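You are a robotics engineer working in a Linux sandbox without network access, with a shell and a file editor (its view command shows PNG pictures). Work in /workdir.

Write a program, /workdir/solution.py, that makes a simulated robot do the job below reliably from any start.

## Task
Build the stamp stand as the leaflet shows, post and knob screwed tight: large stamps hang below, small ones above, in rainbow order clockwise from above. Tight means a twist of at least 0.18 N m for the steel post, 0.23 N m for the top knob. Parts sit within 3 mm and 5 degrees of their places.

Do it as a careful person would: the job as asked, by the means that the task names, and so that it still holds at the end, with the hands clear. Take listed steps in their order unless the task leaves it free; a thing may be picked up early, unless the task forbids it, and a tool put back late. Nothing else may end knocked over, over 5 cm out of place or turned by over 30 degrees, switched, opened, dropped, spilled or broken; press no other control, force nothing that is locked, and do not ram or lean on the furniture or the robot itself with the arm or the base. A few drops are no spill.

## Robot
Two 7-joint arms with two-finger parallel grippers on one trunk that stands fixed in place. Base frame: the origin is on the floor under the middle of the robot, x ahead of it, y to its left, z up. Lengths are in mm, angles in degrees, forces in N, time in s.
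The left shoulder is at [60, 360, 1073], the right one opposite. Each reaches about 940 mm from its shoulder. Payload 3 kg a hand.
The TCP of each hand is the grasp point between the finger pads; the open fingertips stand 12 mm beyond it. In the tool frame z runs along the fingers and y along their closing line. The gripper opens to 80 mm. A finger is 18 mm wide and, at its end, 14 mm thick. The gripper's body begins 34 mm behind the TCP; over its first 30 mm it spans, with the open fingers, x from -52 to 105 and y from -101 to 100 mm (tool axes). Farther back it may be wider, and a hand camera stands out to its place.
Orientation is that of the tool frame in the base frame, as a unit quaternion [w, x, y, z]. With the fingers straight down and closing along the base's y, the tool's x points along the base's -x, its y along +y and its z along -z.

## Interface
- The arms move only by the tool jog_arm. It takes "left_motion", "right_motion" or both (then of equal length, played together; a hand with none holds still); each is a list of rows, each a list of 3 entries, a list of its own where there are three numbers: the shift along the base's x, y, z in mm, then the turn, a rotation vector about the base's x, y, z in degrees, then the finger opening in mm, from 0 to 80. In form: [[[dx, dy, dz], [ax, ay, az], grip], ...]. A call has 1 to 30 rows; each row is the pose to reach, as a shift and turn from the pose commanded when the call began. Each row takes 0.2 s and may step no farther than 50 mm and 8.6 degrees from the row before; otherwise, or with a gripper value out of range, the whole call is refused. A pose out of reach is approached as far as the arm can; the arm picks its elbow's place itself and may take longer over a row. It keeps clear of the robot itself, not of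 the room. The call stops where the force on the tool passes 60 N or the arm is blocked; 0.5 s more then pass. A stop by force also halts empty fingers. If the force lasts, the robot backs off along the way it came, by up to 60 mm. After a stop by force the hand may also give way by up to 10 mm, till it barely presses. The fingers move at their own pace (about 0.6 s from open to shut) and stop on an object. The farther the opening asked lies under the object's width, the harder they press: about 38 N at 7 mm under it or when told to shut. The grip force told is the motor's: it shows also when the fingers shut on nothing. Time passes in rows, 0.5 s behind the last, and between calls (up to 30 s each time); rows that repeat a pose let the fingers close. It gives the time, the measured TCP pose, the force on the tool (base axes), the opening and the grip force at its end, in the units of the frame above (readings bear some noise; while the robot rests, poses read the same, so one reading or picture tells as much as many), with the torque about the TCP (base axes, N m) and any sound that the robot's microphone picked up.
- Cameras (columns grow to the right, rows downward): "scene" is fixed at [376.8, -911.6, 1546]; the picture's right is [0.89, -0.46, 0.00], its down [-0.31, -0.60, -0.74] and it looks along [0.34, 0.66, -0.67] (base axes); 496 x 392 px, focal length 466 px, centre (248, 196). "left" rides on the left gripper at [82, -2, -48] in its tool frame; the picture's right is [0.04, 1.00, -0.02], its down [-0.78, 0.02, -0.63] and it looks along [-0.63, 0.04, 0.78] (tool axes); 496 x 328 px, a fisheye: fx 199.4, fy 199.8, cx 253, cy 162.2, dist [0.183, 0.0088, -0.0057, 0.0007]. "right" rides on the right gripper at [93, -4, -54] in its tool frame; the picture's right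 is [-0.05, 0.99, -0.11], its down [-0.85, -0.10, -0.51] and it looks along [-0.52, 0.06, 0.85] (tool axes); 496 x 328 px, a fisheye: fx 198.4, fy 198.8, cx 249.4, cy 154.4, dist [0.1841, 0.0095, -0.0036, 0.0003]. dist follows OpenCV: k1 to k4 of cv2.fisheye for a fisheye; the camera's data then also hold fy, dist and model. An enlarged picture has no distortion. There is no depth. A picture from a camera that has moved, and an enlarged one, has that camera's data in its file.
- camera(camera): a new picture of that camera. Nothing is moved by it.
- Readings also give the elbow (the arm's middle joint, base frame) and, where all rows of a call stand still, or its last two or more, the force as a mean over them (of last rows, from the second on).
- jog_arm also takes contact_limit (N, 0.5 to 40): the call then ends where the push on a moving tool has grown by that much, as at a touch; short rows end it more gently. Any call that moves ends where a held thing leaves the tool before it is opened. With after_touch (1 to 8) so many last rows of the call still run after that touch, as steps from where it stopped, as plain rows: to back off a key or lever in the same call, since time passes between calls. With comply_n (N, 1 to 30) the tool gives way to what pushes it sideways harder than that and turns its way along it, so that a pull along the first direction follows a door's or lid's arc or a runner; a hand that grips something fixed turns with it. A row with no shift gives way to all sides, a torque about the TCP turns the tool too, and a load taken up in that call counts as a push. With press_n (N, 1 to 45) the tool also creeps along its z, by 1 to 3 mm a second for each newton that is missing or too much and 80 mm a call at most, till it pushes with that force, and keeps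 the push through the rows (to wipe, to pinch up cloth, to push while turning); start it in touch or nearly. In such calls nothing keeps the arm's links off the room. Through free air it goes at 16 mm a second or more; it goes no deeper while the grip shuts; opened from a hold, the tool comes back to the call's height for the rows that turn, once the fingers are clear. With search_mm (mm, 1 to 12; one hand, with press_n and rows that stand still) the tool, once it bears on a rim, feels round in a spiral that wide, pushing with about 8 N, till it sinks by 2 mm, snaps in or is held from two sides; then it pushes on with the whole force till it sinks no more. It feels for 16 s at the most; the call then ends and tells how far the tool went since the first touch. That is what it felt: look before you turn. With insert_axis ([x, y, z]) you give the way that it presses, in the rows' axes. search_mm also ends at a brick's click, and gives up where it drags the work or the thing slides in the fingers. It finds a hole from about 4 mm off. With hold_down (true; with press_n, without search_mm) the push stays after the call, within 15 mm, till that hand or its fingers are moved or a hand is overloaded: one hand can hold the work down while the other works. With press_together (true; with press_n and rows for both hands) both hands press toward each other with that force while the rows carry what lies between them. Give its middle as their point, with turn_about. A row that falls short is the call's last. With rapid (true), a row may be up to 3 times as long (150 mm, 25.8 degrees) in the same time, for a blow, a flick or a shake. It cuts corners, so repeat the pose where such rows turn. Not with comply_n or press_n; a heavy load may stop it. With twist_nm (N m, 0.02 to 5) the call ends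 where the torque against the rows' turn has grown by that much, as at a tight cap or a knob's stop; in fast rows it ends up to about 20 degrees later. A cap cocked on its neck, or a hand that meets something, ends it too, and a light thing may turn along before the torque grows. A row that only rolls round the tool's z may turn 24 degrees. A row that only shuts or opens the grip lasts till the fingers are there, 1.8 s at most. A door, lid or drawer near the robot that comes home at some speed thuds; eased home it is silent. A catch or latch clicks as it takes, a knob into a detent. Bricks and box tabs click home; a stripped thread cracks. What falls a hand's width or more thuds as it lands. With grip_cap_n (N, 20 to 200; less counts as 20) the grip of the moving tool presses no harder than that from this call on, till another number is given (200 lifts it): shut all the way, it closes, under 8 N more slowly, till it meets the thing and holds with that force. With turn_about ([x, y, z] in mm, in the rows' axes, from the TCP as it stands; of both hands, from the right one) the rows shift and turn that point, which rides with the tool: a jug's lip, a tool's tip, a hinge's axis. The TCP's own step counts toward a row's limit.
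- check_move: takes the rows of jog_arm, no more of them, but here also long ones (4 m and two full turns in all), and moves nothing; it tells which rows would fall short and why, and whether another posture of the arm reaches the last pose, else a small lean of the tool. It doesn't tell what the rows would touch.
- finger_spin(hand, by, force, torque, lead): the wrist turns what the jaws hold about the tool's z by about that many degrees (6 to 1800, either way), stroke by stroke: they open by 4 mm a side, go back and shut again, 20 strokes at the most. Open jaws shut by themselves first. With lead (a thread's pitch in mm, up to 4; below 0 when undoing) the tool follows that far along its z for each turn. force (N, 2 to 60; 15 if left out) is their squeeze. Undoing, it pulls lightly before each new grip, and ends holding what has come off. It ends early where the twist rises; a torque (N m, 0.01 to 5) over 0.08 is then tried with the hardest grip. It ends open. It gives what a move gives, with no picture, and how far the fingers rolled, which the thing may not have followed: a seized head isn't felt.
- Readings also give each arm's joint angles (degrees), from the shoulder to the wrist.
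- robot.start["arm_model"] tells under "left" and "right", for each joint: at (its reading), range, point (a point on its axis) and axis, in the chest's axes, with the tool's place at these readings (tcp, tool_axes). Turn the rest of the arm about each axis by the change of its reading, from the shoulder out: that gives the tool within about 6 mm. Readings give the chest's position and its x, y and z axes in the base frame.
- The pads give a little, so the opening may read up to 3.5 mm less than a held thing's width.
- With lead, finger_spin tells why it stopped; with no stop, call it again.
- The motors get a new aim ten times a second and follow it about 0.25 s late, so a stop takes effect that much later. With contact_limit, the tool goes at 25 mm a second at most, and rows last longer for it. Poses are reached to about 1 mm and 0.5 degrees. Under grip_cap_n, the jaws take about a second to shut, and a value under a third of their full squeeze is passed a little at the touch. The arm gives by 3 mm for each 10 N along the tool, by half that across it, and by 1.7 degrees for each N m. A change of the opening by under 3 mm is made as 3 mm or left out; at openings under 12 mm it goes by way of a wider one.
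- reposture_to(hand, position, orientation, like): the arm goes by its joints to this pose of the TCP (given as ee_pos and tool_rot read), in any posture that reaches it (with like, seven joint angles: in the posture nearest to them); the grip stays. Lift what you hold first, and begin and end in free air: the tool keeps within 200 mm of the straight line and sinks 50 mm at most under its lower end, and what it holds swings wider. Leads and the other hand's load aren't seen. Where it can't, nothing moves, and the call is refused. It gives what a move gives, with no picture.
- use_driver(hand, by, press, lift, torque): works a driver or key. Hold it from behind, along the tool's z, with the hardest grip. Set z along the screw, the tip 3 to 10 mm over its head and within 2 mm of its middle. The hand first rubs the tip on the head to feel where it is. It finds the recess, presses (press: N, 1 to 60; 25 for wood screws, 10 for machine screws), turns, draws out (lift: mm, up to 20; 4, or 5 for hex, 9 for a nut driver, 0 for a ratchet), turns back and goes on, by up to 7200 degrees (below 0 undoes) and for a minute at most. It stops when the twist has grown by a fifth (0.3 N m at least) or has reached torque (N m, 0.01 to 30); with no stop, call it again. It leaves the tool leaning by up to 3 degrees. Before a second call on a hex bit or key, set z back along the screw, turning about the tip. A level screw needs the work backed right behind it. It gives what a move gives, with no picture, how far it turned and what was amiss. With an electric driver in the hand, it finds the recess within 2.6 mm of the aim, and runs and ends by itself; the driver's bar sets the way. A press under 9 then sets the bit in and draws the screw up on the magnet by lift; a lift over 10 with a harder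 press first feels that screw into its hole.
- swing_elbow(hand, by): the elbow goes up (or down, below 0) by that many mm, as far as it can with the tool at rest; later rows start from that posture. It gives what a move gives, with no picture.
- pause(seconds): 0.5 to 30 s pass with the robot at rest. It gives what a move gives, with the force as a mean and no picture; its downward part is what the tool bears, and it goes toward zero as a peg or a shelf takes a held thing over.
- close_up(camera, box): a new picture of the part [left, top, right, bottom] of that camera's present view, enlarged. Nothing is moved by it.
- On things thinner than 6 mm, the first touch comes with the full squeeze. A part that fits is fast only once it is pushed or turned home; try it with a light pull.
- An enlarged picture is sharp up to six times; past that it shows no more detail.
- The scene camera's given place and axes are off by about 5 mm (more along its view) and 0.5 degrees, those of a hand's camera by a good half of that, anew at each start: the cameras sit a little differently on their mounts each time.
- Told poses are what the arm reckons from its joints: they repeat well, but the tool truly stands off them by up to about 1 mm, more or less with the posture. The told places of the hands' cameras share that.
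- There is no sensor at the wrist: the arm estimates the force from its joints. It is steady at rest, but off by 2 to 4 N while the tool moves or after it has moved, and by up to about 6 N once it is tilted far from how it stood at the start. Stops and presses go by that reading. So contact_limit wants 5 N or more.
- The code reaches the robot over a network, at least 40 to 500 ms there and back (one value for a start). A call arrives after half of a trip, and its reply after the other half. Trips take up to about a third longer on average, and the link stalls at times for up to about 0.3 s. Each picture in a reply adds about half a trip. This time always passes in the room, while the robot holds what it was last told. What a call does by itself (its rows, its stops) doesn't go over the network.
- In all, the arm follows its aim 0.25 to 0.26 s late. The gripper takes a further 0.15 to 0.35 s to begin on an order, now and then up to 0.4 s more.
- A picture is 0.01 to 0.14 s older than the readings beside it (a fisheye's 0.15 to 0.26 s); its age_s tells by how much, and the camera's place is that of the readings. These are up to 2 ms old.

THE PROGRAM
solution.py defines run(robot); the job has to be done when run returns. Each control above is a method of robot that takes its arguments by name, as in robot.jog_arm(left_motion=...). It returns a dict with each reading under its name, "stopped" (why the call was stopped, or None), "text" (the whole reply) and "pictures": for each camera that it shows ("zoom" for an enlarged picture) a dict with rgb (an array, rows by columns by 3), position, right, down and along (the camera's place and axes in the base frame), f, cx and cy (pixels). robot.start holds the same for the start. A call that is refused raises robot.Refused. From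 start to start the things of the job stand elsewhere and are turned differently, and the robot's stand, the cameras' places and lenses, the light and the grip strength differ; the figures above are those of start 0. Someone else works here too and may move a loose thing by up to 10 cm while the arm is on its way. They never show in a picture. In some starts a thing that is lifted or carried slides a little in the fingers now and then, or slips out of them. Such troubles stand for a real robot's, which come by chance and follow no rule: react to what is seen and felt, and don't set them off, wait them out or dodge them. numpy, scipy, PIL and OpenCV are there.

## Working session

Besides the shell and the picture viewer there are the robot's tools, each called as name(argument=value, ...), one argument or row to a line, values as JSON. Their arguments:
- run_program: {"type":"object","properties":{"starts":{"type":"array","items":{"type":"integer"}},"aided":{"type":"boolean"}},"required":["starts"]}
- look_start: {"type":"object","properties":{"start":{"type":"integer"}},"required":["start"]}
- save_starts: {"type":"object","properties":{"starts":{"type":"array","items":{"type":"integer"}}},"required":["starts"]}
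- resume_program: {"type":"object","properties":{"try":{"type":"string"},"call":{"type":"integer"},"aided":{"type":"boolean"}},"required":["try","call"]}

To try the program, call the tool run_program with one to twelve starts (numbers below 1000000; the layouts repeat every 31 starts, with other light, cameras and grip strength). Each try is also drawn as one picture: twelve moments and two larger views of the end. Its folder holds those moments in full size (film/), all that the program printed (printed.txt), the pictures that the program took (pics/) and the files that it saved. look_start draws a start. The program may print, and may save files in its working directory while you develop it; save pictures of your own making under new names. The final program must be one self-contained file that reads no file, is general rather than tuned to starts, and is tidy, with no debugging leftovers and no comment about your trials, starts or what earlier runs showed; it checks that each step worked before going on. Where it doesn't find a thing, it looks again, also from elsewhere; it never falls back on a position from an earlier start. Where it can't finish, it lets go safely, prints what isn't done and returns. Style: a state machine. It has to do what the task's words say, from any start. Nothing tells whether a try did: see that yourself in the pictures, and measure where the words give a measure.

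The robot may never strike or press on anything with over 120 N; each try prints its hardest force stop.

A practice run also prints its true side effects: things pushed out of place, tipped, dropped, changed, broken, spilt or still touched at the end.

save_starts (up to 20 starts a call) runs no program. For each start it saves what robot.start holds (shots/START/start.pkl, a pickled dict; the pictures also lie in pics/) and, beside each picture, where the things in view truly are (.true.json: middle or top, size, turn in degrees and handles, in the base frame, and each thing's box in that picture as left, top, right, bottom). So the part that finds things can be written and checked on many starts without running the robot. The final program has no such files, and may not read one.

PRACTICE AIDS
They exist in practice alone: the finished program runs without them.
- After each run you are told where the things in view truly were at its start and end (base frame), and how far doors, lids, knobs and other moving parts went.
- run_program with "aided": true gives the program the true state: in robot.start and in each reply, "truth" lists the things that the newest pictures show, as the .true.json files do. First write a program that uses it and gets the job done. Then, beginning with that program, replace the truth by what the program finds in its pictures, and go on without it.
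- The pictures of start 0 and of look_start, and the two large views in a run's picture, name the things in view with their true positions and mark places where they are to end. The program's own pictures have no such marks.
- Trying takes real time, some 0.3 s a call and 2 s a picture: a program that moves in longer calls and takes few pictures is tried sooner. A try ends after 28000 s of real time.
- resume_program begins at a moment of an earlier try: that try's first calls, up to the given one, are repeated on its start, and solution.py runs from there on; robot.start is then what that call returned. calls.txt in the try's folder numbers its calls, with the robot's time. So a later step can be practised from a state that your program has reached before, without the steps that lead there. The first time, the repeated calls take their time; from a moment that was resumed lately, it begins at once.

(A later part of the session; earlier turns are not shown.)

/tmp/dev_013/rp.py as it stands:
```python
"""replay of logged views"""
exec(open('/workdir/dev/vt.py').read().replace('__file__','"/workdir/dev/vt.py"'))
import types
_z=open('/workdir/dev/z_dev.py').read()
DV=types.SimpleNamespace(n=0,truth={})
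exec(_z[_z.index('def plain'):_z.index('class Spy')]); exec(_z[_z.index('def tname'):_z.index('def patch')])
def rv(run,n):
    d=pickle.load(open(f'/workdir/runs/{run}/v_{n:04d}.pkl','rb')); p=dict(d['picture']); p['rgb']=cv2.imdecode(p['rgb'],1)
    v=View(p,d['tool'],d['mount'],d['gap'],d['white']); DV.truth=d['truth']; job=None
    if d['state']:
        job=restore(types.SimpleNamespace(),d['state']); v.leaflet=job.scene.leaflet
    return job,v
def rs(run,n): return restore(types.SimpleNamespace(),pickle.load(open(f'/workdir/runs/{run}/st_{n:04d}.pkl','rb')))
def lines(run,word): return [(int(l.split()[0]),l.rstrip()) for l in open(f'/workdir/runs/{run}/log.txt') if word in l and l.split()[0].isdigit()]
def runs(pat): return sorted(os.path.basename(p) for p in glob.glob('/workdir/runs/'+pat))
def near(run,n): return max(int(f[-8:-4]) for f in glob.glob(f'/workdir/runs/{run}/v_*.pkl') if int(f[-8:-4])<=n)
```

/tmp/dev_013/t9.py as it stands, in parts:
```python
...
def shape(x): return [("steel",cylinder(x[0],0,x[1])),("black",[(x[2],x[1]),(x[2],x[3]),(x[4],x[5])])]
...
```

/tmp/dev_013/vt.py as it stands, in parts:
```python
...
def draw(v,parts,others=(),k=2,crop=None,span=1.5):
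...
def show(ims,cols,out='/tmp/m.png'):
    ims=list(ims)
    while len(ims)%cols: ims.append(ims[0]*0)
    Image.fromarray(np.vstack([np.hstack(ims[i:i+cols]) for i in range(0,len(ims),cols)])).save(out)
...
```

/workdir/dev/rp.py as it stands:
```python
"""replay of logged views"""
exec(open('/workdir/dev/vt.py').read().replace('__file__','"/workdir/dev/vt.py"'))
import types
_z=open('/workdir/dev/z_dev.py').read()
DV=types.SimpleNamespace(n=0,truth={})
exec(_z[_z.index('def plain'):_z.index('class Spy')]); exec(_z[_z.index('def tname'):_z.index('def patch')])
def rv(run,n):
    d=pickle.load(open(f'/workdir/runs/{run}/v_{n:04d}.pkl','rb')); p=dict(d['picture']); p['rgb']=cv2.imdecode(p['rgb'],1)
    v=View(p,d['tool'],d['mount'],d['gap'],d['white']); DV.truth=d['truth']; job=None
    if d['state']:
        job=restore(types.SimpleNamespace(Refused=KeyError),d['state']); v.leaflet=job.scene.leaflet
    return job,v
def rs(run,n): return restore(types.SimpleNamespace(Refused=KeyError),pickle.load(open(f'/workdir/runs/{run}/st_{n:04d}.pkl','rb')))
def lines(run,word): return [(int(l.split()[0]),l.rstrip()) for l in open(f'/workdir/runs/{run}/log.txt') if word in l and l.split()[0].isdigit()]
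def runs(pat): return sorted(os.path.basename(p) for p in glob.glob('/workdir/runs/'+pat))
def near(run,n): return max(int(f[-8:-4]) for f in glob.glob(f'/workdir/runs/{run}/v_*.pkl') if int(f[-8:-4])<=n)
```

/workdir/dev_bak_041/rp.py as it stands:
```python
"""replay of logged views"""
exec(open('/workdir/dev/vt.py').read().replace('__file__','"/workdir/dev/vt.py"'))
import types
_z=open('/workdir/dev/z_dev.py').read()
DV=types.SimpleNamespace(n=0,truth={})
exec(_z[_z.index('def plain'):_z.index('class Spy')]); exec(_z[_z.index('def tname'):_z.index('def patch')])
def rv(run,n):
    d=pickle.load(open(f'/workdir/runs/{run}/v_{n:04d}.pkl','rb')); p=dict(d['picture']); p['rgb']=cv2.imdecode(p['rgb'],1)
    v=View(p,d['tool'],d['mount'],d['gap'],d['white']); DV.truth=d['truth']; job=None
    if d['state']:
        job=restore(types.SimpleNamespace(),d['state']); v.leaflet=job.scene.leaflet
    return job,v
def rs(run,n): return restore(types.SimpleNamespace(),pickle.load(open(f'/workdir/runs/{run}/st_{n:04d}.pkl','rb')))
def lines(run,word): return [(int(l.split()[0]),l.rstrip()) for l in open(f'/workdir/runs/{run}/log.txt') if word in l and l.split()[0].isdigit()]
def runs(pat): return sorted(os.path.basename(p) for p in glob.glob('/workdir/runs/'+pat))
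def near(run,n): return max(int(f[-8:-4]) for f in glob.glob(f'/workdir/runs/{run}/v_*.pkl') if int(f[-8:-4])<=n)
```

```bash
cd /workdir/dev && cat g_job.py
```

```text
# ---------------------------------------------------------------- the job

OVERVIEW_HEIGHT, FREE_HEIGHT = 1115.0, 1170.0
OVERVIEWS = (((440.0, 0.0), 10.0), ((380.0, -150.0), 0.0), ((490.0, 100.0), 14.0))
OVERVIEW_RANGE, OVERVIEW_MIDDLE = ((340.0, -220.0), (500.0, 150.0)), (650.0, -90.0)
# Roll, tilt, height over the part and distance short of it.
CALIBRATION_POSES = ((-70, 0, 290, 20), (-70, 0, 165, 110), (0, 0, 165, 180), (0, 18, 165, 45), (85, 0, 165, 110),
                     (100, 0, 165, 20), (165, -22, 165, 55))
SEARCH_ROLLS, INSPECTION_ROLLS = (0, 80, -70, 160), (140, 30, -80)
SEARCH_GRID = np.array([(x, y, 0.0) for x in (-265, 15) for y in (-560, -300, -40, 220, 460)])  # from the leaflet
STROKE, USUAL_TURNS, LEAST_SINK = 270.0, {"post": 4.3, "knob": 6.0}, {"post": 3.0, "knob": 1.6}
SNUG_TWIST, PROOF_TWIST = 0.4, 0.33
MOST_VISITS, MOST_CORRECTIONS, MOST_HOIST, WARY_STEP = 20, 3, 12.0, 6.0


class Job:
    """The state machine. Each state is a method that returns the next state, or None at the end."""

    def __init__(self, robot):
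        readings = dict(robot.start)
        self.setbacks = (Trouble, robot.Refused, ValueError, cv2.error)
        self.arms = [Arm(robot, hand, readings) for hand in HANDS]
        self.arm = self.arms[1]
        self.scene = self.planner = None
        self.views, self.measures, self.false_starts, self.second_looks = [], {}, 0, 0
        self.part = self.grasp = self.hold = None
        self.relay, self.spin, self.stand_turn, self.stand_shift = False, 0.0, 0.0, 0 * Z
        self.way_out, self.trouble, self.wary = [], None, False
        self.wound = 0.0
        self.tight, self.inspected, self.moved_early = set(), set(), set()
        self.misses, self.corrections = collections.Counter(), collections.Counter()

    def run(self):
        """Goes from state to state. A failed check, a refused call or a fit that breaks down leads to `recover`."""
        state, visits = self.survey, collections.Counter()
        while state is not None:
            visits[state, self.part] += 1
            if visits[state, self.part] > MOST_VISITS:
                print(f"Giving up: {self.trouble or 'the work does not get on'}.")
                state = self.finish
            try:
                state = state()
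            except self.setbacks as trouble:
                state, self.trouble = self.recover, trouble

    # ------------------------------------------------------------ moves and looks that the states share

    @property
    def calibrated(self):
        return len(self.measures) == len(self.arms)

    def held(self):
        return [] if self.hold is None else [self.part.at(self.arm.T @ self.hold)]

    def load(self):
        """The held part in the tool frame, if there is one."""
        return None if self.hold is None else self.part.at(self.hold)

    def go(self, goal, *beyond):
        """Takes the working arm to the goal if the way is clear and it can go on from there. Tells whether it did."""
        stations = self.planner.route(self.arm, goal, self.load())
        if stations is None or not self.arm.can_go(*stations, *beyond):
            return False
        self.arm.move(*stations, step=WARY_STEP if self.wary else ROW_MM)
        return True

    def travel(self, goal, purpose=None):
        """Takes the working arm to the goal, if need be by way of its usual posture high over the desk.

        If it can't get there, the pose `purpose` isn't chosen again.
        """
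        arm, beyond = self.arm, [] if purpose is None else [purpose]
        try:
            if self.go(goal, *beyond):
                return
            y = np.clip(arm.T[1, 3], -500, 500)
            if any(self.go(pose([x, y, FREE_HEIGHT], arm.T[:3, :3])) for x in (450.0, 560.0)):
                arm.unwind()
                if self.go(goal, *beyond):
                    return
            raise NoWay(f"the {arm.hand} arm has no way to the {self.part or 'kit'}")
        except (NoWay, Bump):
            self.planner.banned += [(arm, T) for T in beyond]
            raise

    def park(self, arm):
        self.arm = arm
        aside = np.clip(arm.side * self.scene.leaflet[1, 3] + 460, 500, 760)
        goal = pose([400.0, arm.side * aside, OVERVIEW_HEIGHT], tool_axes(0.0))
        if not arm.is_at(goal, 30.0):
            self.travel(goal)
            if arm.twisted:
                arm.unwind()

    def use(self, arm):
        """Makes this the working arm, with the other one out of its way."""
        self.park(self.arms[1 - self.arms.index(arm)])
        self.arm = arm
        return arm

    def look(self, point=None, radius=None, beside=()):
        """Takes a picture and measures in it the held part, the stand and the loose parts."""
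        view = self.arm.look(point, radius)
        if self.hold is not None:
            self.hold = measure_hold(self.part, self.hold, view, self.scene.known)
        self.scene.observe(view, [*self.held(), *beside])
        if point is not None and not self.scene.complete:
            self.scene.observe(self.arm.look(), [*self.held(), *beside])
        return view

    def go_and_look(self, point, roll, height, radius=None):
        """Looks at a point from nearby, with the hand rolled so far from its usual yaw."""
        nearest = min(self.arms, key=lambda arm: norm(point - arm.shoulder) - 150 * (arm is self.arm))
        arm = self.use(nearest) if self.hold is None else self.arm
        yaw = arm.azimuth(point) - arm.side * roll
        T = arm.uncramped(pose(point - 70 * heading(yaw) + height * Z, tool_axes(yaw)))
        points = self.scene.obstacles()
        while arm.stretch(T) > EASY_STRETCH or self.planner.room(arm, T, points, FULL_OPENING, self.load()) < 25:
            T = arm.uncramped(shifted(T, 10 * Z - 15 * heading(arm.azimuth(T[:3, 3]))))
        self.travel(T)
        return self.look(None if radius is None else point, radius)

    def look_around(self, spot, roll):
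        """Takes a wide view of the desk round a spot. Returns it in a list, empty if the hand can't get there."""
        height = 240.0 if self.scene.stand_known else 320.0
        try:
            return [self.go_and_look(np.array([*spot[:2], self.scene.desk]), roll, height)]
        except NoWay:
            return []

    def look_at_stand(self, roll):
        view = self.go_and_look(self.scene.lead.origin - 20 * Z, roll, 140.0, 125.0)
        if self.scene.stand_known and self.scene.mounted("small disc"):
            self.scene.follow_lower_tier(view)
        return view

    def take(self, grasp):
        """Closes the fingers on a part, looking twice on the way in whether things are still as planned."""
        part, arm, scene, T = grasp.part, self.use(grasp.arm), self.scene, grasp.T
        arm.opening = grasp.width + SPARE_OPENING
        self.travel(hover_over(T), T)
        for short in (24.0, 0.0):
            before = {other: other.T for other in scene.known}
            wide = short or part.kind in PLATES
            self.look(*(self.stand_ball() if part in scene.stand else () if wide else (part.centre, part.radius + 60)))
            if not scene.complete or any(norm(other.origin - was[:3, 3]) > 8 for other, was in before.items()):
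                raise Trouble(f"things have moved near the {part}")
            earlier = part.at(before[part])
            T = turned(shifted(T, part.origin - earlier.origin), swing(earlier.axis, part.axis), part.origin)
            self.way_out = [hover_over(T)]
            if arm.creep(shifted(T, -short * T[:3, 2])):
                raise self.fumble(T, f"met something at the {part}")
        self.close_on(part, grasp.width)

    def close_on(self, part, width):
        """Shuts the fingers on a part of this width. A fallen one may stay askew between them."""
        self.arm.grip(0)
        excess = self.arm.gap - width
        if excess < -5.5 and part.kind in SCREWED and part in self.scene.stand and part not in self.tight:
            self.scene.put(part, self.scene.missing)
            raise Trouble(f"the {part} has left its stud")
        if not -5.5 < excess < (3.5 if part.upright else SPARE_OPENING - 3):
            raise self.fumble(self.arm.T, f"didn't close on the {part}")

    def fumble(self, T, what):
        """The trouble of a grasp that failed. Others are tried before it is chosen again."""
        self.planner.banned.append((self.arm, T))
        return Trouble(f"the fingers {what}")

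    def carry(self, grasp):
        """Notes that the part rides with the hand. Unless the opening says otherwise, the fingers have squared it."""
        self.hold = inverse(self.arm.T) @ grasp.part.T
        axis = self.hold[:3, 2]
        if self.arm.gap < grasp.width + 3.5 * grasp.part.upright + 1:
            squared = grasp.part.at(turned(self.hold, swing(axis, axis * (Y if abs(axis[1]) > 0.8 else X + Z)), 0 * Z))
            self.hold = shifted(squared.T, -Y * squared.centre)
        self.scene.put(grasp.part)

    def release(self):
        """Opens the fingers in two steps, since a light part may follow one of them at first, and draws back."""
        arm = self.arm
        if self.hold is not None:
            self.part.T, self.hold = arm.T @ self.hold, None
        self.way_out, self.wary = [hover_over(arm.T)], False
        width = max(arm.gap, self.part.grip_width)
        for spare in (3.0, SPARE_OPENING - 2):
            arm.grip(width + spare)
        self.back_out()

    def back_out(self):
        way, self.way_out = self.way_out, []
        if way:
            self.arm.move(*way, step=12.0)

    def stand_ball(self):
        lead = self.scene.lead
        return lead.centre, lead.radius + 35

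    def line_up(self, spot=None):
        """Brings the held part near its place on the stand, or near a spot on the desk, and measures both.

        Returns the way in, or None if it has changed or the stand can't be made out from here.
        """
        def way_in():
            place = spot if on_desk else self.scene.place_of(self.part)
            return self.planner.way_in(self.part, place, self.hold, self.spin, on_desk)

        on_desk = spot is not None
        planned = way_in()
        self.travel(planned[0], planned[-1])
        self.look()
        if not (on_desk or self.scene.stand_known):
            self.planner.banned.append((self.arm, planned[-1]))
            return None
        way = way_in()
        return way if are_close(planned[0], way[0], 7, 5) else None

    def miss(self, what):
        """The trouble of a part that missed its place. Every second time it is set down and gripped anew."""
        self.misses[self.part] += 1
        self.relay = self.misses[self.part] % 2 == 0 or "disc" in self.part.kind
        return Trouble(f"the {self.part} {what}")

    def is_caught(self):
        """Tries with a light pull whether the held part has caught on its thread."""
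        return self.arm.creep(shifted(self.arm.T, 10 * Z), step=2.0, limit=8.0)

    def top_grasp(self, part, angle, shift=0 * Z):
        """A grasp along the stand's axis, from which the hand can roll clockwise by the angle.

        A part that is covered by a disc is gripped by its stud.
        """
        point, width = part.origin + Z * grasp_height(part, 0), part.grip_width
        if part.kind == STUD_OF.get(self.scene.lead.kind):
            point, width = part.point(SHOULDER + HUB_TOP) + Z * (fingertip_depth(0) + 1.8), 2 * STUD_RADIUS * part.scale
        poses = pose(point, DOWN), pose(point + shift, DOWN)
        arm = min(self.arms, key=lambda arm: (max(arm.strain(*poses), 2.0), arm is not self.arm))
        low, high = ROLL_RANGE[arm.hand]
        yaw = arm.azimuth(point) + np.clip(angle / 2, low + 5 + angle, high - 5)
        return Grasp(0.0, part, arm, 0, pose(point, tool_axes(yaw)), width)

    def stroke(self, angle, speed, sink, **options):
        """Rolls clockwise by `speed` a row while aiming `sink` mm lower. Returns the angle and whether it stopped."""
        arm, start = self.arm, self.arm.T
        self.way_out = [hover_over(start)]
        angles = np.linspace(0, angle, int(np.ceil(abs(angle) / speed)) + 1)
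        poses = [shifted(turned(start, start[:3, 2] * a), -Z * (sink + (sink > 0) * THREAD_PITCH * a / 360))
                 for a in angles]
        stopped = arm.play([poses[0], *poses, shifted(poses[-1], Z * sink)], **options)
        return arm.attitude(start)[1] - arm.attitude(arm.T)[1], bool(stopped)

    def roll_left(self):
        """How far the hand can still roll clockwise."""
        return self.arm.roll(self.arm.T) - ROLL_RANGE[self.arm.hand][0] - 5

    def turns_left(self):
        """About how many more turns the thread takes."""
        return USUAL_TURNS[self.part.kind] - self.wound / 360

    def regrip(self):
        """Opens the fingers, rolls back for a full stroke and closes them again on the post or the knob."""
        arm, part = self.arm, self.part
        arm.grip(part.grip_width + SPARE_OPENING)
        if norm((arm.T - part.T)[:2, 3]) > 5.5:
            raise Trouble(f"the stand has shifted under the {part}")
        start, angle = arm.T, STROKE - self.roll_left()
        rolls = [turned(start, -start[:3, 2] * angle * share) for share in eased(abs(angle) / 22, 2)]
        thread_left = max(1.0, THREAD_PITCH * self.turns_left())
        height = self.scene.place_of(part)[2, 3] + grasp_height(part, 0) + thread_left
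        goal = pose([*part.origin[:2], height], tool_axes(arm.attitude(start)[1] + angle))
        if arm.play(rolls):
            raise Trouble(f"the hand met something at the {part}")
        arm.move(goal)
        self.close_on(part, part.grip_width)

    # ------------------------------------------------------------ states: getting to know the desk

    def survey(self):
        """Looks over the desk from above and finds its height, the foot, the discs and the leaflet."""
        (left, right), (spot, tilt) = self.arms, OVERVIEWS[self.false_starts % len(OVERVIEWS)]
        if self.scene:
            spot = np.clip(self.scene.foot.origin[:2] - OVERVIEW_MIDDLE + spot, *OVERVIEW_RANGE)
        views = []
        for arm, y in ((right, -520.0), (left, 0.0), (left, 280.0), (right, -250.0)):
            rise = Z * max(0.0, OVERVIEW_HEIGHT - 60 - arm.T[2, 3])
            arm.move(shifted(arm.T, rise), pose([spot[0], spot[1] + y, OVERVIEW_HEIGHT], tool_axes(0.0, tilt)))
            views.append(arm.look())
        self.views = sorted(views, key=lambda view: view.eye[1])
        if self.calibrated:
            desk, scale = np.mean(list(self.measures.values()), 0)
        else:
            desk, scale = find_desk_height(self.views), 1.0
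        parts = []
        for kind in PLATES:
            parts.append(first_sight(kind, parts[0].scale if parts else scale, views, desk, parts))
            if parts[-1] is None:
                raise Trouble(f"the {kind} isn't to be seen")
        leaflet = find_leaflet(views, parts[0])
        if leaflet is None:
            raise Trouble("the leaflet isn't to be seen")
< truncated lines 303-403 >
                return self.plan_relay([part])
        grasps = {part: planner.grasps(part) for part in scene.loose if step_of(part) == step}
        self.stand_turn, self.grasp = planner.next_move(grasps)
        if self.grasp is None:
            return self.plan_relay(list(grasps))
        self.part, self.stand_shift = self.grasp.part, 0 * Z
        self.relay = self.part.kind == "knob" and not self.part.upright
        return self.move_stand if self.stand_turn else self.fetch

    def plan_relay(self, parts):
        """Gets ready to move one of the parts to a handier place, or something that is in their way."""
        self.grasp = self.planner.clearing_move(parts)
        if self.grasp is None:
            self.stand_turn, self.stand_shift = 0.0, self.planner.stand_shift(parts)
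            if self.stand_shift is not None:
                return self.move_stand
            self.second_looks += 1
            self.planner.banned.clear()
            if self.second_looks % 5:
                self.look_around(parts[0].centre, SEARCH_ROLLS[self.second_looks % len(SEARCH_ROLLS)])
            else:
                self.scene.disbelieve(parts[0])
            raise Trouble(f"the {parts[0]} can't be gripped")
        self.part, self.relay = self.grasp.part, True
        return self.fetch

    def fetch(self):
        """Picks the chosen part up. A disc will hide the stand, so the stand is measured first."""
        part, arm = self.part, self.use(self.grasp.arm)
        if "disc" in part.kind and not self.relay:
            self.sight_stud()
        self.take(self.grasp)
        self.carry(self.grasp)
        self.way_out = [shifted(arm.T, lift_of(part, arm.T))]
        self.back_out()
        if "disc" in part.kind or not part.upright:
            self.look()
        return self.deliver

    def sight_stud(self):
        stud = self.scene.mounted(STUD_OF[self.part.kind]).point(STUD_TOP)
        T = self.arm.uncramped(pose(stud + 40 * Z, tool_axes(self.arm.azimuth(stud))))
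        self.travel(shifted(T, T[:3, 0] * max(0.0, 1.1 * (self.arm.stretch(T) - EASY_STRETCH))))
        self.look(*self.stand_ball())

    def deliver(self):
        """Decides where the held part goes: to its place if the hand can take it there, else back to the desk."""
        for roll in SEARCH_ROLLS:
            if not self.scene.stand_known:
                self.look_around(self.scene.foot.origin, roll)
        self.wary |= not self.scene.stand_known
        if self.relay or not self.scene.stand_known:
            return self.set_down
        cost, self.spin = self.planner.placings(self.arm, self.part, self.hold, self.scene.place_of(self.part))[0]
        if not np.isfinite(cost):
            return self.set_down
        return self.hang if self.part.colour else self.mount

    def set_down(self):
        """Sets the held part down on a free spot of the desk."""
        arm, part = self.arm, self.part
        place, self.spin = self.planner.resting_place(arm, part, self.hold)
        way = self.line_up(place)
        if way is None:
            return self.set_down
        above, down = way
        self.way_out = [above]
        if not arm.creep(shifted(down, 3 * Z), limit=6.0):
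            arm.creep(shifted(down, -4 * Z), step=1.5, limit=5.0)
        self.scene.put(part, self.scene.loose)
        self.moved_early.add(part)
        self.release()
        part.T = pose([*part.origin[:2], place[2, 3]], turn(Z * self.spin) @ place[:3, :3])
        self.look(part.centre, part.radius + 70)
        return self.choose

    def mount(self):
        """Lowers a disc, the post or the knob over its stud."""
        arm, part = self.arm, self.part
        way = self.line_up()
        if way is None:
            return self.deliver
        above, seat = way
        self.way_out = [above]
        if not arm.creep(shifted(above, (6 - STUD_GAP) * Z), limit=6.0):
            arm.creep(shifted(seat, -4 * Z), step=1.8, limit=6.0)
        tip = above[2, 3] - STUD_GAP
        sunk = (arm.T[2, 3] if tip < arm.T[2, 3] < tip + 4 else tip) - LEAST_SINK.get(part.kind, 3.0)
        lowest, highest = (seat[2, 3], sunk) if part.kind in SCREWED else (seat[2, 3] - 3, seat[2, 3] + 3)
        for feel_for_hole in (True, False, False):
            if feel_for_hole and arm.T[2, 3] > sunk - 1:
                arm.play([arm.T] * 4, press_n=8.0, search_mm=5.0, insert_axis=[0.0, 0.0, -1.0])
            elif not highest <= arm.T[2, 3] < sunk:
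                break
            arm.creep(shifted(arm.T, Z * (seat[2, 3] - 4 - arm.T[2, 3])), step=1.8, limit=6.0)
        if not (lowest < arm.T[2, 3] < highest or part.kind in SCREWED and self.is_caught()):
            raise self.miss("didn't go onto its stud")
        move_together(self.scene.stand, pose((arm.T - seat)[:3, 3] * [1, 1, 0]))
        if part.kind in SCREWED:
            self.scene.put(part, self.scene.stand)
            self.wound = 0.0
            return self.screw
        self.release()
        return self.check

    def hang(self):
        """Slides a stamp's neck into its slot and lowers its head onto the disc."""
        arm = self.arm
        way = self.line_up()
        if way is None:
            return self.deliver
        _, entry, over, seat = way
        out = self.scene.place_of(self.part)[:3, 0]
        self.way_out = [arm.T]
        if arm.creep(entry, shifted(entry, -out * (self.part.radius + 4))):
            raise self.miss("met something before its slot")
        self.way_out = [entry] + self.way_out
        if arm.creep(over, shifted(seat, 0.3 * Z), step=4.0, limit=8.0) and norm((arm.T - seat)[:2, 3]) > 2.5:
            raise self.miss("didn't slide into its slot")
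        self.release()
        return self.check

    def check(self):
        """Measures where the part that was just let go has come to rest."""
        scene, part = self.scene, self.part
        view = self.look(*self.stand_ball(), beside=[part]) if part.colour else self.look(beside=[part])
        if not scene.find_on_stand(part, view):
            scene.put(part, scene.missing)
            raise Trouble(f"the {part} isn't on the stand")
        scene.put(part, scene.stand)
        return self.choose

    def adjust(self):
        """Takes a part that is on the stand but off its place, and moves it there."""
        scene, part = self.scene, self.part
        grasps = self.planner.grasps(part)
        if not grasps:
            return self.choose
        grasp = min(grasps, key=lambda grasp: grasp.cost - 5 * (grasp.arm is self.arm))
        self.take(grasp)
        self.carry(grasp)
        if "disc" in part.kind:
            self.look()
        shift, angle = scene.off_place(self.held()[0])
        start, goal = self.arm.T, turned(shifted(self.arm.T, -shift * [1, 1, 0]), -angle * Z)
        self.arm.creep(shifted(start, 3 * Z), shifted(goal, 3 * Z), goal, step=2.0)
        self.release()
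        return self.check

    def realign(self):
        """Turns back the small disc that the knob has dragged along. The knob then has to be tightened anew.

        The hub doesn't follow a grip on its corners, so it is gripped from another side each time.
        """
        scene, part = self.scene, self.part
        self.take(self.top_grasp(part, 30.0 * self.corrections[self.realign, part]))
        self.tight.discard(scene.mounted("knob"))
        angle, _ = self.stroke(scene.off_place(part)[1], 1.0, 6.0)
        part.T = turned(part.T, -angle * Z)
        self.release()
        return self.choose

    def screw(self):
        """Gets a hold of the post or the knob, which stands on its stud, with the tool along its axis."""
        part, scene, hold = self.part, self.scene, self.hold
        if hold is None:
            self.take(self.top_grasp(part, STROKE))
            return self.run_down
        if angle_between(hold[:3, 2], -Z) < 3 and norm(hold[:3, 3] - Z * grasp_height(part, 0)) < 3:
            part.T, self.hold = pose(self.arm.T[:3, 3] - Z * hold[2, 3]), None
            return self.run_down
        self.release()
        part.T = pose([*scene.place_of(part)[:2, 3], part.origin[2]])
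        return self.screw

    def run_down(self):
        """Makes one stroke down the thread. Pressing on the part keeps the foot from turning along.

        The knob goes slowly near the end, since a late stop would turn the post and the small disc along.
        """
        if self.roll_left() < 30:
            self.regrip()
        gently = self.part.kind == "knob" and self.turns_left() < 2.5
        speed, twist = (3.0, PROOF_TWIST) if gently else (12.0, SNUG_TWIST)
        angle, snug = self.stroke(self.roll_left(), speed, 6.0, twist_nm=twist)
        self.wound += angle
        return self.tighten if snug or self.turns_left() < -4 else self.run_down

    def tighten(self):
        """Tries with a fresh grip whether the part bears more than the twist asked for, at once and without turning."""
        part = self.part
        self.regrip()
        overdue = self.turns_left() < -4
        angle, firm = self.stroke(30.0, 1.5, 9.0 if overdue else 6.0, twist_nm=PROOF_TWIST)
        self.wound += angle
        if overdue and not firm:
            raise Trouble(f"the {part} doesn't get tight")
        if not firm or angle > 6:
            return self.tighten if firm else self.run_down
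        if self.turns_left() > 2:
            self.wound += self.stroke(self.roll_left() - STROKE, 6.0, 0.0)[0]
            raise Trouble(f"the {part} binds on its thread")
        return self.bed_in if part.kind == "post" else self.let_go

    def bed_in(self):
        """Keeps a firm twist on the post for a while, so that it doesn't give when the knob is tightened on it."""
        self.stroke(72.0, 0.3, 12.0)
        return self.let_go

    def let_go(self):
        """Lets go of the tight post or knob."""
        part, scene = self.part, self.scene
        self.release()
        part.T = scene.place_of(part)
        self.tight.add(part)
        return self.remeasure

    def move_stand(self):
        """Takes the stand's weight by its top, and turns empty slots to the front or shifts it aside."""
        scene = self.scene
        self.part = scene.mounted("knob") or scene.mounted("post") or scene.foot
        self.take(self.top_grasp(self.part, self.stand_turn, self.stand_shift))
        arm, start, hoist = self.arm, self.arm.T, 0.0
        while hoist < MOST_HOIST and arm.T[2, 3] < start[2, 3] + 1:
            arm.play([shifted(arm.T, 3 * Z)])
            hoist += 3
        if self.stand_turn:
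            self.stroke(self.stand_turn, 8.0, 0.0)
        else:
            arm.play(arm.through([shifted(arm.T, self.stand_shift)], step=6.0))
        arm.play(arm.through([shifted(arm.T, -hoist * Z)], step=2.0))
        shift, angle = (arm.T - start)[:3, 3] * [1, 1, 0], bearing((arm.T @ inverse(start))[:3, 0])
        move_together(scene.stand, turned(pose(shift), Z * angle, arm.T[:3, 3]))
        scene.stand_known = False
        self.release()
        return self.remeasure

    def remeasure(self):
        """Finds out how the stand is turned after the hand has twisted it, from a side where a hung stamp shows."""
        scene = self.scene
        for roll in (np.clip(-self.arm.side * self.arm.roll(self.arm.T), -60, 100), *INSPECTION_ROLLS):
            scene.stand_known = False
            view = self.look_at_stand(roll)
            if not (scene.stand_known and scene.hung) or scene.colours_seen(view, scene.lead.T) > 0.5:
                break
        return self.choose

    def inspect(self):
        """Looks at the stand from three sides once a tier is full, to see that every stamp still hangs in its slot."""
        scene = self.scene
        top, expected, found = scene.stand[-1].kind, set(), set()
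        for roll in INSPECTION_ROLLS:
            try:
                view = self.look_at_stand(roll)
            except NoWay:
                continue
            if not scene.stand_known:
                return self.choose
            shown = {stamp for stamp in scene.hung if Outline(stamp, view, scene.known).share > 0.35} - found
            expected |= shown
            found |= {stamp for stamp in shown if scene.find_on_stand(stamp, view)}
        for self.part in expected - found:
            scene.put(self.part, scene.missing)
            raise Trouble(f"the {self.part} has left its slot")
        self.inspected.add(top)
        return self.choose

    # ------------------------------------------------------------ states: trouble and the end

    def recover(self):
        """Gets the hand back into free air after a trouble and finds out what it still holds.

        After a bump the stand is sought anew, and the arms go slowly until they have delivered a part.
        """
        arm = self.arm
        if not self.calibrated or self.scene.area is None:
            self.false_starts += 1
            return self.survey
        if isinstance(self.trouble, Bump):
            self.scene.stand_known, self.wary = False, True
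        if self.hold is not None and (arm.lost_hold or arm.gap < 3):
            self.part.T, self.hold = arm.T @ self.hold, None
            self.scene.put(self.part, self.scene.missing)
            self.way_out = [shifted(arm.T, LIFT * Z)] * bool(self.way_out)
        if self.hold is None and arm.opening == 0:
            arm.grip(max(arm.gap, self.part.grip_width) + SPARE_OPENING)
        self.back_out()
        self.look()
        return self.choose

    def finish(self):
        """Lets go of what is held, takes the hands away and says what isn't done."""
        steps = [self.back_out, self.set_down] * (self.hold is not None) + [self.empty_hand]
        steps += [functools.partial(self.park, arm) for arm in self.arms if self.planner]
        for step in steps:
            with contextlib.suppress(*self.setbacks):
                step()
        undone = self.undone()
        print(f"Not done: {'; '.join(undone)}." if undone else "The stamp stand is built.")
        return None

    def empty_hand(self):
        """Lowers what is still held till it rests on something, and lets go."""
        for part in self.held():
            self.arm.creep(shifted(self.arm.T, Z * (self.scene.desk - part.lowest)), limit=6.0)
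        if self.arm.opening == 0:
            self.release()
            if self.part not in self.scene.known:
                self.scene.put(self.part, self.scene.loose)

    def undone(self):
        scene = self.scene
        if scene is None or scene.area is None:
            return ["the whole stand"]
        absent = scene.loose + scene.missing + self.held()
        return ([f"the {part} isn't on the stand" for part in absent]
                + [f"the {part} isn't tight" for part in scene.stand if part.kind in SCREWED and part not in self.tight]
                + [f"the {part} is off its place" for part in scene.stand[1:] if not scene.sits_well(part, 3.0, 5.0)])


def run(robot):
    Job(robot).run()
```

```bash
cd /workdir/dev && W=170 ./lg 043_start51 355 400 | tail -60; grep -n "FIT\b" c_find.py | head -20; cat vt.py | head -70
```

```text
 378 810 stand small disc False 0.53 el 0.87 moved [0. 0. 0.] -3.0 err [-0.3 0.2 0.5] tilt 0 yaw 7.0 dyaw 0.5
 378 810 stand small disc False 0.11 el 0.87 moved [268.6 129.9 0. ] -4.5 err [-0.3 0.2 0.5] tilt 0 yaw 7.0 dyaw 0.5
 378 810 stand small disc False 0.25 el 0.87 moved [-21.1 -4.9 0. ] 18.0 err [-0.3 0.2 0.5] tilt 0 yaw 7.0 dyaw 0.5
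 378 810 stand small disc False 0.47 el 0.87 moved [369.7 -72.2 0. ] 6.0 err [-0.3 0.2 0.5] tilt 0 yaw 7.0 dyaw 0.5
 378 810 stand small disc False 0.12 el 0.87 moved [-21.5 19.7 0. ] -9.0 err [-0.3 0.2 0.5] tilt 0 yaw 7.0 dyaw 0.5
 378 810 stand small disc False 0.25 el 0.87 moved [31.5 99.3 0. ] 22.5 err [-0.3 0.2 0.5] tilt 0 yaw 7.0 dyaw 0.5
 378 810 stand small disc False 0.07 el 0.87 moved [164.1 404.2 0. ] 30.0 err [-0.3 0.2 0.5] tilt 0 yaw 7.0 dyaw 0.5
 378 810 CHOOSE knob right
 378 810 SEARCH knob right
 382 819 stand small disc True 0.94 el 0.74 moved [ 1.2 -0.1 -0. ] 0.2 err [0.8 0.1 0.4] tilt 0 yaw 7.0 dyaw 0.7
 382 819 CHOOSE knob right
 382 819 SCREW knob right
 386 828 stand small disc False 0.42 el 0.87 moved [0. 0. 0.] 0.0 err [0.8 0.1 0.4] tilt 0 yaw 7.0 dyaw 0.7
 386 828 stand small disc False 0.42 el 0.87 moved [0. 0. 0.] 0.0 err [0.8 0.1 0.4] tilt 0 yaw 7.0 dyaw 0.7
 386 828 stand small disc False 0.52 el 0.87 moved [0. 0. 0.] -1.5 err [0.8 0.1 0.4] tilt 0 yaw 7.0 dyaw 0.7
 386 828 stand small disc False 0.44 el 0.87 moved [-19.9 1.7 0. ] -10.5 err [0.8 0.1 0.4] tilt 0 yaw 7.0 dyaw 0.7
 386 828 stand small disc False 0.09 el 0.87 moved [188.9 75.8 0. ] 0.0 err [0.8 0.1 0.4] tilt 0 yaw 7.0 dyaw 0.7
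 386 828 stand small disc False 0.36 el 0.87 moved [ 34. -112.8 0. ] -6.0 err [0.8 0.1 0.4] tilt 0 yaw 7.0 dyaw 0.7
 386 828 stand small disc False 0.23 el 0.87 moved [32.7 92.5 0. ] 27.0 err [0.8 0.1 0.4] tilt 0 yaw 7.0 dyaw 0.7
 386 828 stand small disc False 0.14 el 0.87 moved [-20.3 -26.8 0. ] 15.0 err [0.8 0.1 0.4] tilt 0 yaw 7.0 dyaw 0.7
 386 828 stand small disc False 0.00 el 0.87 moved [ 112.2 -212.5 0. ] 30.0 err [0.8 0.1 0.4] tilt 0 yaw 7.0 dyaw 0.7
 388 830 stand small disc False 0.38 el 0.87 moved [0. 0. 0.] -1.5 err [0.8 0.1 0.4] tilt 0 yaw 7.0 dyaw 0.7
 388 830 stand small disc False 0.44 el 0.87 moved [-19.9 1.7 0. ] -9.0 err [0.8 0.1 0.4] tilt 0 yaw 7.0 dyaw 0.7
 388 830 stand small disc False 0.06 el 0.87 moved [296.7 136.5 0. ] -13.5 err [0.8 0.1 0.4] tilt 0 yaw 7.0 dyaw 0.7
 388 830 stand small disc False 0.21 el 0.87 moved [364.1 -38.7 0. ] 30.0 err [0.8 0.1 0.4] tilt 0 yaw 7.0 dyaw 0.7
 388 830 stand small disc False 0.22 el 0.87 moved [32.7 92.5 0. ] 25.5 err [0.8 0.1 0.4] tilt 0 yaw 7.0 dyaw 0.7
 388 830 stand small disc False 0.19 el 0.87 moved [-20.3 19.6 0. ] -7.5 err [0.8 0.1 0.4] tilt 0 yaw 7.0 dyaw 0.7
 388 830 stand small disc False 0.12 el 0.87 moved [152. 251.6 0. ] 30.0 err [0.8 0.1 0.4] tilt 0 yaw 7.0 dyaw 0.7
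 388 830 TROUBLE Trouble(things have moved near the knob) 
 388 830 RECOVER knob right
 390 833 stand small disc False 0.48 el 0.87 moved [0. 0. 0.] -1.5 err [0.8 0.1 0.4] tilt 0 yaw 7.0 dyaw 0.7
 390 833 stand small disc False 0.45 el 0.87 moved [-19.9 1.7 0. ] -7.5 err [0.8 0.1 0.4] tilt 0 yaw 7.0 dyaw 0.7
 390 833 stand small disc False 0.11 el 0.87 moved [188.9 75.8 0. ] -3.0 err [0.8 0.1 0.4] tilt 0 yaw 7.0 dyaw 0.7
 390 833 stand small disc False 0.49 el 0.87 moved [370.8 -72.4 0. ] 6.0 err [0.8 0.1 0.4] tilt 0 yaw 7.0 dyaw 0.7
 390 833 stand small disc False 0.21 el 0.87 moved [32.7 92.5 0. ] 25.5 err [0.8 0.1 0.4] tilt 0 yaw 7.0 dyaw 0.7
 390 833 stand small disc False 0.19 el 0.87 moved [-20.3 19.6 0. ] -7.5 err [0.8 0.1 0.4] tilt 0 yaw 7.0 dyaw 0.7
 390 833 stand small disc False 0.12 el 0.87 moved [152. 251.6 0. ] 30.0 err [0.8 0.1 0.4] tilt 0 yaw 7.0 dyaw 0.7
 390 833 CHOOSE knob right
 390 833 SEARCH knob right
 394 842 stand small disc True 0.93 el 0.74 moved [ 0. -0.3 -0.1] -0.0 err [ 0.8 -0.2 0.4] tilt 0 yaw 7.0 dyaw 0.6
 394 842 CHOOSE knob right
 394 842 SCREW knob right
 398 851 stand small disc False 0.52 el 0.87 moved [0. 0. 0.] 0.0 err [ 0.8 -0.2 0.4] tilt 0 yaw 7.0 dyaw 0.6
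 398 851 stand small disc False 0.52 el 0.87 moved [0. 0. 0.] 0.0 err [ 0.8 -0.2 0.4] tilt 0 yaw 7.0 dyaw 0.6
 398 851 stand small disc False 0.30 el 0.87 moved [0. 0. 0.] -1.5 err [ 0.8 -0.2 0.4] tilt 0 yaw 7.0 dyaw 0.6
 398 851 stand small disc False 0.48 el 0.87 moved [-19.9 1.4 0. ] -7.5 err [ 0.8 -0.2 0.4] tilt 0 yaw 7.0 dyaw 0.6
 398 851 stand small disc False 0.30 el 0.87 moved [54.2 82.2 0. ] -18.0 err [ 0.8 -0.2 0.4] tilt 0 yaw 7.0 dyaw 0.6
 398 851 stand small disc False 0.06 el 0.87 moved [188.9 75.5 0. ] 30.0 err [ 0.8 -0.2 0.4] tilt 0 yaw 7.0 dyaw 0.6
 398 851 stand small disc False 0.16 el 0.87 moved [-13.7 -20.5 0. ] 22.5 err [ 0.8 -0.2 0.4] tilt 0 yaw 7.0 dyaw 0.6
 398 851 stand small disc False 0.29 el 0.87 moved [32.7 92.2 0. ] 27.0 err [ 0.8 -0.2 0.4] tilt 0 yaw 7.0 dyaw 0.6
 398 851 stand small disc False 0.00 el 0.87 moved [ 112.3 -206.2 0. ] 30.0 err [ 0.8 -0.2 0.4] tilt 0 yaw 7.0 dyaw 0.6
 400 854 stand small disc False 0.50 el 0.87 moved [0. 0. 0.] -1.5 err [ 0.8 -0.2 0.4] tilt 0 yaw 7.0 dyaw 0.6
 400 854 stand small disc False 0.45 el 0.87 moved [-19.9 1.4 0. ] -7.5 err [ 0.8 -0.2 0.4] tilt 0 yaw 7.0 dyaw 0.6
 400 854 stand small disc False 0.07 el 0.87 moved [316.9 142.9 0. ] -13.5 err [ 0.8 -0.2 0.4] tilt 0 yaw 7.0 dyaw 0.6
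 400 854 stand small disc False 0.20 el 0.87 moved [54.2 89. 0. ] -16.5 err [ 0.8 -0.2 0.4] tilt 0 yaw 7.0 dyaw 0.6
 400 854 stand small disc False 0.18 el 0.87 moved [-20.3 19.2 0. ] -7.5 err [ 0.8 -0.2 0.4] tilt 0 yaw 7.0 dyaw 0.6
 400 854 stand small disc False 0.27 el 0.87 moved [32.7 92.2 0. ] 27.0 err [ 0.8 -0.2 0.4] tilt 0 yaw 7.0 dyaw 0.6
 400 854 stand small disc False 0.07 el 0.87 moved [165.3 397.1 0. ] 30.0 err [ 0.8 -0.2 0.4] tilt 0 yaw 7.0 dyaw 0.6
 400 854 TROUBLE Trouble(things have moved near the knob) 
 400 854 RECOVER knob right
9:POOR_FIT, GOOD_FIT, SURE_FIT, FINE_FIT, CLEAR_FIT = 0.38, 0.5, 0.6, 0.72, 0.85
214:    if fit([part], views, desk_freedoms(part), others, reach) < CLEAR_FIT and "disc" in part.kind:
225:    if "disc" in part.kind and part.score < CLEAR_FIT and all(view.pins_down(part.centre) for view in views):
257:    if fit_loose(part, views, others, guess_reach(part)) < POOR_FIT:
263:    if part.kind in OTHER_SIZE and scores.max() >= SURE_FIT:
268:    return [view for view, score in zip(views, scores) if score >= SURE_FIT]
292:                if rating > CLEAR_FIT:
313:        if trials and trials[0].score > GOOD_FIT:
339:    best, to_beat = hold, GOOD_FIT
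349:        if trial.score > CLEAR_FIT:
import pickle,glob,os,sys
from PIL import Image
D=os.path.dirname(os.path.abspath(__file__))
for f in ('a_shapes','b_vision','c_find','d_arm','e_scene','f_plan','g_job'):
    if os.path.exists(f'{D}/{f}.py'): exec(compile(open(f'{D}/{f}.py').read(),f,'exec'))
np.set_printoptions(precision=2,suppress=True,linewidth=170)
STARTS=[1,2,3,4,5,7,9,12,13,14,15]
def mkview(p,W):
    t,R,gap,_=p['poses'][p['cam']]; tool=pose(t,R)
    v=View(p,tool,inverse(tool)@camera_pose(p),gap,W[p['cam']]); v.cam=p['cam']; v.raw=p
    return v
def truth_parts(T):
    s=np.mean([T['large slotted disc']['size'][0]/168,T['stamp stand foot']['size'][0]/136,T['small slotted disc']['size'][0]/140])
    z0=np.mean([t['centre'][2]-h*s/2 for n,t in T.items() for k,h in (('foot',110),('disc',16),('red',72)) if k in n]+[T['stamp stand foot']['foot_top_z'][0]])
    P={}
    for n,t in T.items():
        w=n.split(); kind={'foot':'foot','post':'post','disc':w[0]+' disc','stamp':w[0]+' stamp','knob':'knob'}[w[-1]]
        p=Part(kind,pose([*t['centre'][:2],z0+(12*s if kind=='post' else 0)],turn(Z*t['yaw'])),s,w[1] if w[-1]=='stamp' else None); P[str(p)]=p
    return P,s,z0
def load(s,run='010'):
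    P=pickle.load(open(f'{D}/../runs/{run}_start{s}/pics.pkl','rb'))
    W={'right':white_of(P['s0']),'left':white_of(P['s2'])}
    V={k:mkview(p,W) for k,p in P.items()}
    for h in HANDS:
        vs=[v for v in V.values() if v.cam==h]
        M=pose(np.mean([v.mount[:3,3] for v in vs],0),Rotation.from_matrix([v.mount[:3,:3] for v in vs]).mean().as_matrix())
        for v in vs: v.tool=camera_pose(v.raw)@inverse(M); v.mount=M; v.told=M
    return (V,*truth_parts(P['s0']['truth']))
def draw(v,parts,others=(),k=2,crop=None,span=1.5):
    im=cv2.resize(np.clip(v.rgb*1.4,0,255).astype('uint8'),None,fx=k,fy=k,interpolation=cv2.INTER_CUBIC)
    for p in parts:
        o=Outline(p,v,[*parts,*others])
        if not len(o.local): continue
        o.find_edges(span)
        for u,hit in zip(v.project(o.points()),o.hits()):
            cv2.circle(im,tuple(int(x) for x in (u*k-0.5)*16),16,(0,255,0) if hit else (255,0,255),-1,cv2.LINE_AA,4)
    if crop:
        c=v.project(parts[0].centre)*k; im=cv2.getRectSubPix(im,(crop,crop),tuple(map(float,np.round(c))))
    return im[::-1,::-1]
def show(ims,cols,out='/tmp/m.png'):
    ims=list(ims)
    while len(ims)%cols: ims.append(ims[0]*0)
    Image.fromarray(np.vstack([np.hstack(ims[i:i+cols]) for i in range(0,len(ims),cols)])).save(out)
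def calib(V,P,verbose=False,yawoff=30):
    out={}
    for h in HANDS:
        n={'stamp stand foot':'foot','large slotted disc':'large disc','small slotted disc':'small disc'}[V[f'cal_{h}0'].raw['target']]
        far={'foot':'far_f_'+h,'large disc':'far_ld','small disc':'far_sd'}[n]
        vs=[V[f'cal_{h}{i}'] for i in range(4)]+[V[far]]
        p=P[n].at(turned(P[n].T,Z*yawoff))
        sc=fit_mount(p,vs,[q for q in P.values() if q is not P[n]])
        for v in V.values():
            if v.cam==h: v.mount=vs[0].mount; v.free=v.unhidden_pixels()
        if verbose:
            res=[]
            for v in vs:
                q=p.at(p.T); fit([q],[v],(slide(X),slide(Y),slide(Z)),reach=2); res.append(norm(q.origin-p.origin))
            print(h,n,'score %.2f'%sc,'err',p.origin-P[n].origin,'s %.4f'%(p.scale/P[n].scale),'mount',vs[0].mount[:3,3]-vs[0].told[:3,3],turn_vector(vs[0].mount[:3,:3]@vs[0].told[:3,:3].T),'res',np.array(res))
        out[h]=(p,vs)
    return out
```

```bash
cd /workdir/dev && sed -n 300,405p g_job.py; cat > /tmp/a.py <<'E'
exec(open('/workdir/dev/rp.py').read())
ims=[]
for run,n in (('043_start51',386),('043_start20',395),('043_start53',704)):
    n=near(run,n); job,v=rv(run,n); sc=job.scene
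    im=draw(v,[sc.lead],sc.known,k=1); print(run,n,im.shape,sc.lead)
    ims.append(cv2.resize(np.ascontiguousarray(im),(600,int(600*im.shape[0]/im.shape[1]))))
h=max(i.shape[0] for i in ims)
show([np.pad(i,((0,h-i.shape[0]),(0,0),(0,0))) for i in ims],3)
E
python3 /tmp/a.py
```

```text
        leaflet = find_leaflet(views, parts[0])
        if leaflet is None:
            raise Trouble("the leaflet isn't to be seen")
        for part in parts * self.calibrated:
            part.scale = scale
        self.scene = Scene(desk, parts[0], parts[1:], refine_leaflet(leaflet, views) if self.calibrated else leaflet)
        self.planner = Planner(self.scene, self.arms)
        return self.take_stock if self.calibrated else self.calibrate

    def calibrate(self):
        """Looks at a large part from all round, to learn how a camera sits, the desk's height and the kit's scale."""
        arm = self.use(next(arm for arm in self.arms[::-1] if arm not in self.measures))
        part = min(self.scene.known,
                   key=lambda part: abs(norm(part.origin - arm.shoulder) - 640) + 120 * (part.kind == "foot"))
        azimuth, views = arm.azimuth(part.origin), []
        for roll, tilt, height, short in CALIBRATION_POSES:
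            T = pose(part.origin + Z * height, tool_axes(azimuth - arm.side * roll, tilt))
            back = max(short, 1.1 * (arm.stretch(T) - 680))
            self.travel(arm.uncramped(shifted(T, -heading(azimuth) * back)))
            views.append(arm.look(part.point(10.0), 110.0))
            if rough_fit(part, views[-1]).score < GOOD_FIT:
                raise Trouble(f"the {part} isn't where it was")
        if fit_mount(part, views, ()) < 0.7:
            raise Trouble(f"the {arm.hand} camera's views don't agree")
        arm.mount = views[0].mount
        self.measures[arm] = part.origin[2], part.scale
        self.park(arm)
        return self.survey if self.calibrated else self.calibrate

    def take_stock(self):
        """Finds all parts in the views of the calibrated cameras."""
        self.scene.check_plates(self.views)
        self.scene.look_for_missing(self.views)
        return self.search

    def search(self):
        """Looks from other places until nothing is missing and every part has been seen from two sides."""
        scene = self.scene
        last_seen = ([scene.foot] * (not scene.stand_known) + scene.missing + scene.doubtful + [scene.foot])[0].origin
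        outlooks = [(last_seen, roll) for roll in SEARCH_ROLLS]
        outlooks += [(spot, roll) for roll in SEARCH_ROLLS[:2] for spot in apply(scene.leaflet, SEARCH_GRID)]
        for spot, roll in outlooks:
            if scene.missing or not scene.stand_known:
                self.look_around(spot, roll)
            for part in scene.doubtful:
                if part in scene.doubtful:
                    self.confirm(part)
            if scene.complete:
                return self.sort_out if scene.area is None else self.choose
        print(f"Not found: the {[*scene.missing, *scene.doubtful, 'stand'][0]}.")
        return self.finish

    def confirm(self, part):
        """Looks at a part from other sides and seeks it in those views together.

        If no two of them show it, it counts only where it keeps its place among the kit.
        """
        scene, centre, views = self.scene, part.centre, []
        for roll in SEARCH_ROLLS:
            views += self.look_around(part.centre, roll)
            if len(views) > 2 and part in scene.doubtful + scene.missing:
                scene.put(part, scene.missing)
                scene.look_for_missing(views)
            if part not in scene.doubtful:
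                return
        if norm(part.centre - centre) > 20 or scene.beyond_kit(centre) > USUAL_STRAY / 2:
            scene.put(part, scene.missing)
        part.only_seen_from = None

    def sort_out(self):
        """Settles the stamps' colours and the kit's area, once all parts have been found."""
        tell_colours_apart([part for part in self.scene.loose if part.colour])
        self.scene.mark_out(self.views)
        return self.choose

    # ------------------------------------------------------------ states: building

    def choose(self):
        """Decides what comes next in the leaflet's order, and how to get at it."""
        scene, planner = self.scene, self.planner
        if self.hold is not None:
            return self.deliver
        if not scene.complete:
            return self.search
        top = scene.stand[-1].kind
        self.part = scene.stand[-1]
        if top in SCREWED and self.part not in self.tight:
            return self.screw
        kind, most_angle, correction = ("small disc", 3.2, self.realign) if top == "knob" else (top, 2.0, self.adjust)
        for self.part in (part for part in scene.stand[1:] if part.kind == kind):
            tries = self.corrections[correction, self.part]
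            if tries < MOST_CORRECTIONS and not scene.sits_well(self.part, 1.8, most_angle):
                self.corrections[correction, self.part] += 1
                return correction
        if top in OTHER_SIZE and top not in self.inspected and all(part.kind != top for part in scene.loose):
            return self.inspect
        if not scene.loose:
            return self.finish
        if top == "foot" and not planner.reaches_stand():
            return self.plan_relay([scene.foot])
        step = min(map(step_of, scene.loose))
        for part in (part for part in scene.loose if step_of(part) > step and part not in self.moved_early):
            by_the_stand = part.upright and norm(part.origin - scene.foot.origin) < 260
            if by_the_stand and not planner.is_handy(part) and planner.any_grasps(part):
                return self.plan_relay([part])
        grasps = {part: planner.grasps(part) for part in scene.loose if step_of(part) == step}
043_start51 386 (496, 496, 3) small disc
043_start20 395 (496, 496, 3) small disc
043_start53 704 (496, 496, 3) small disc
```

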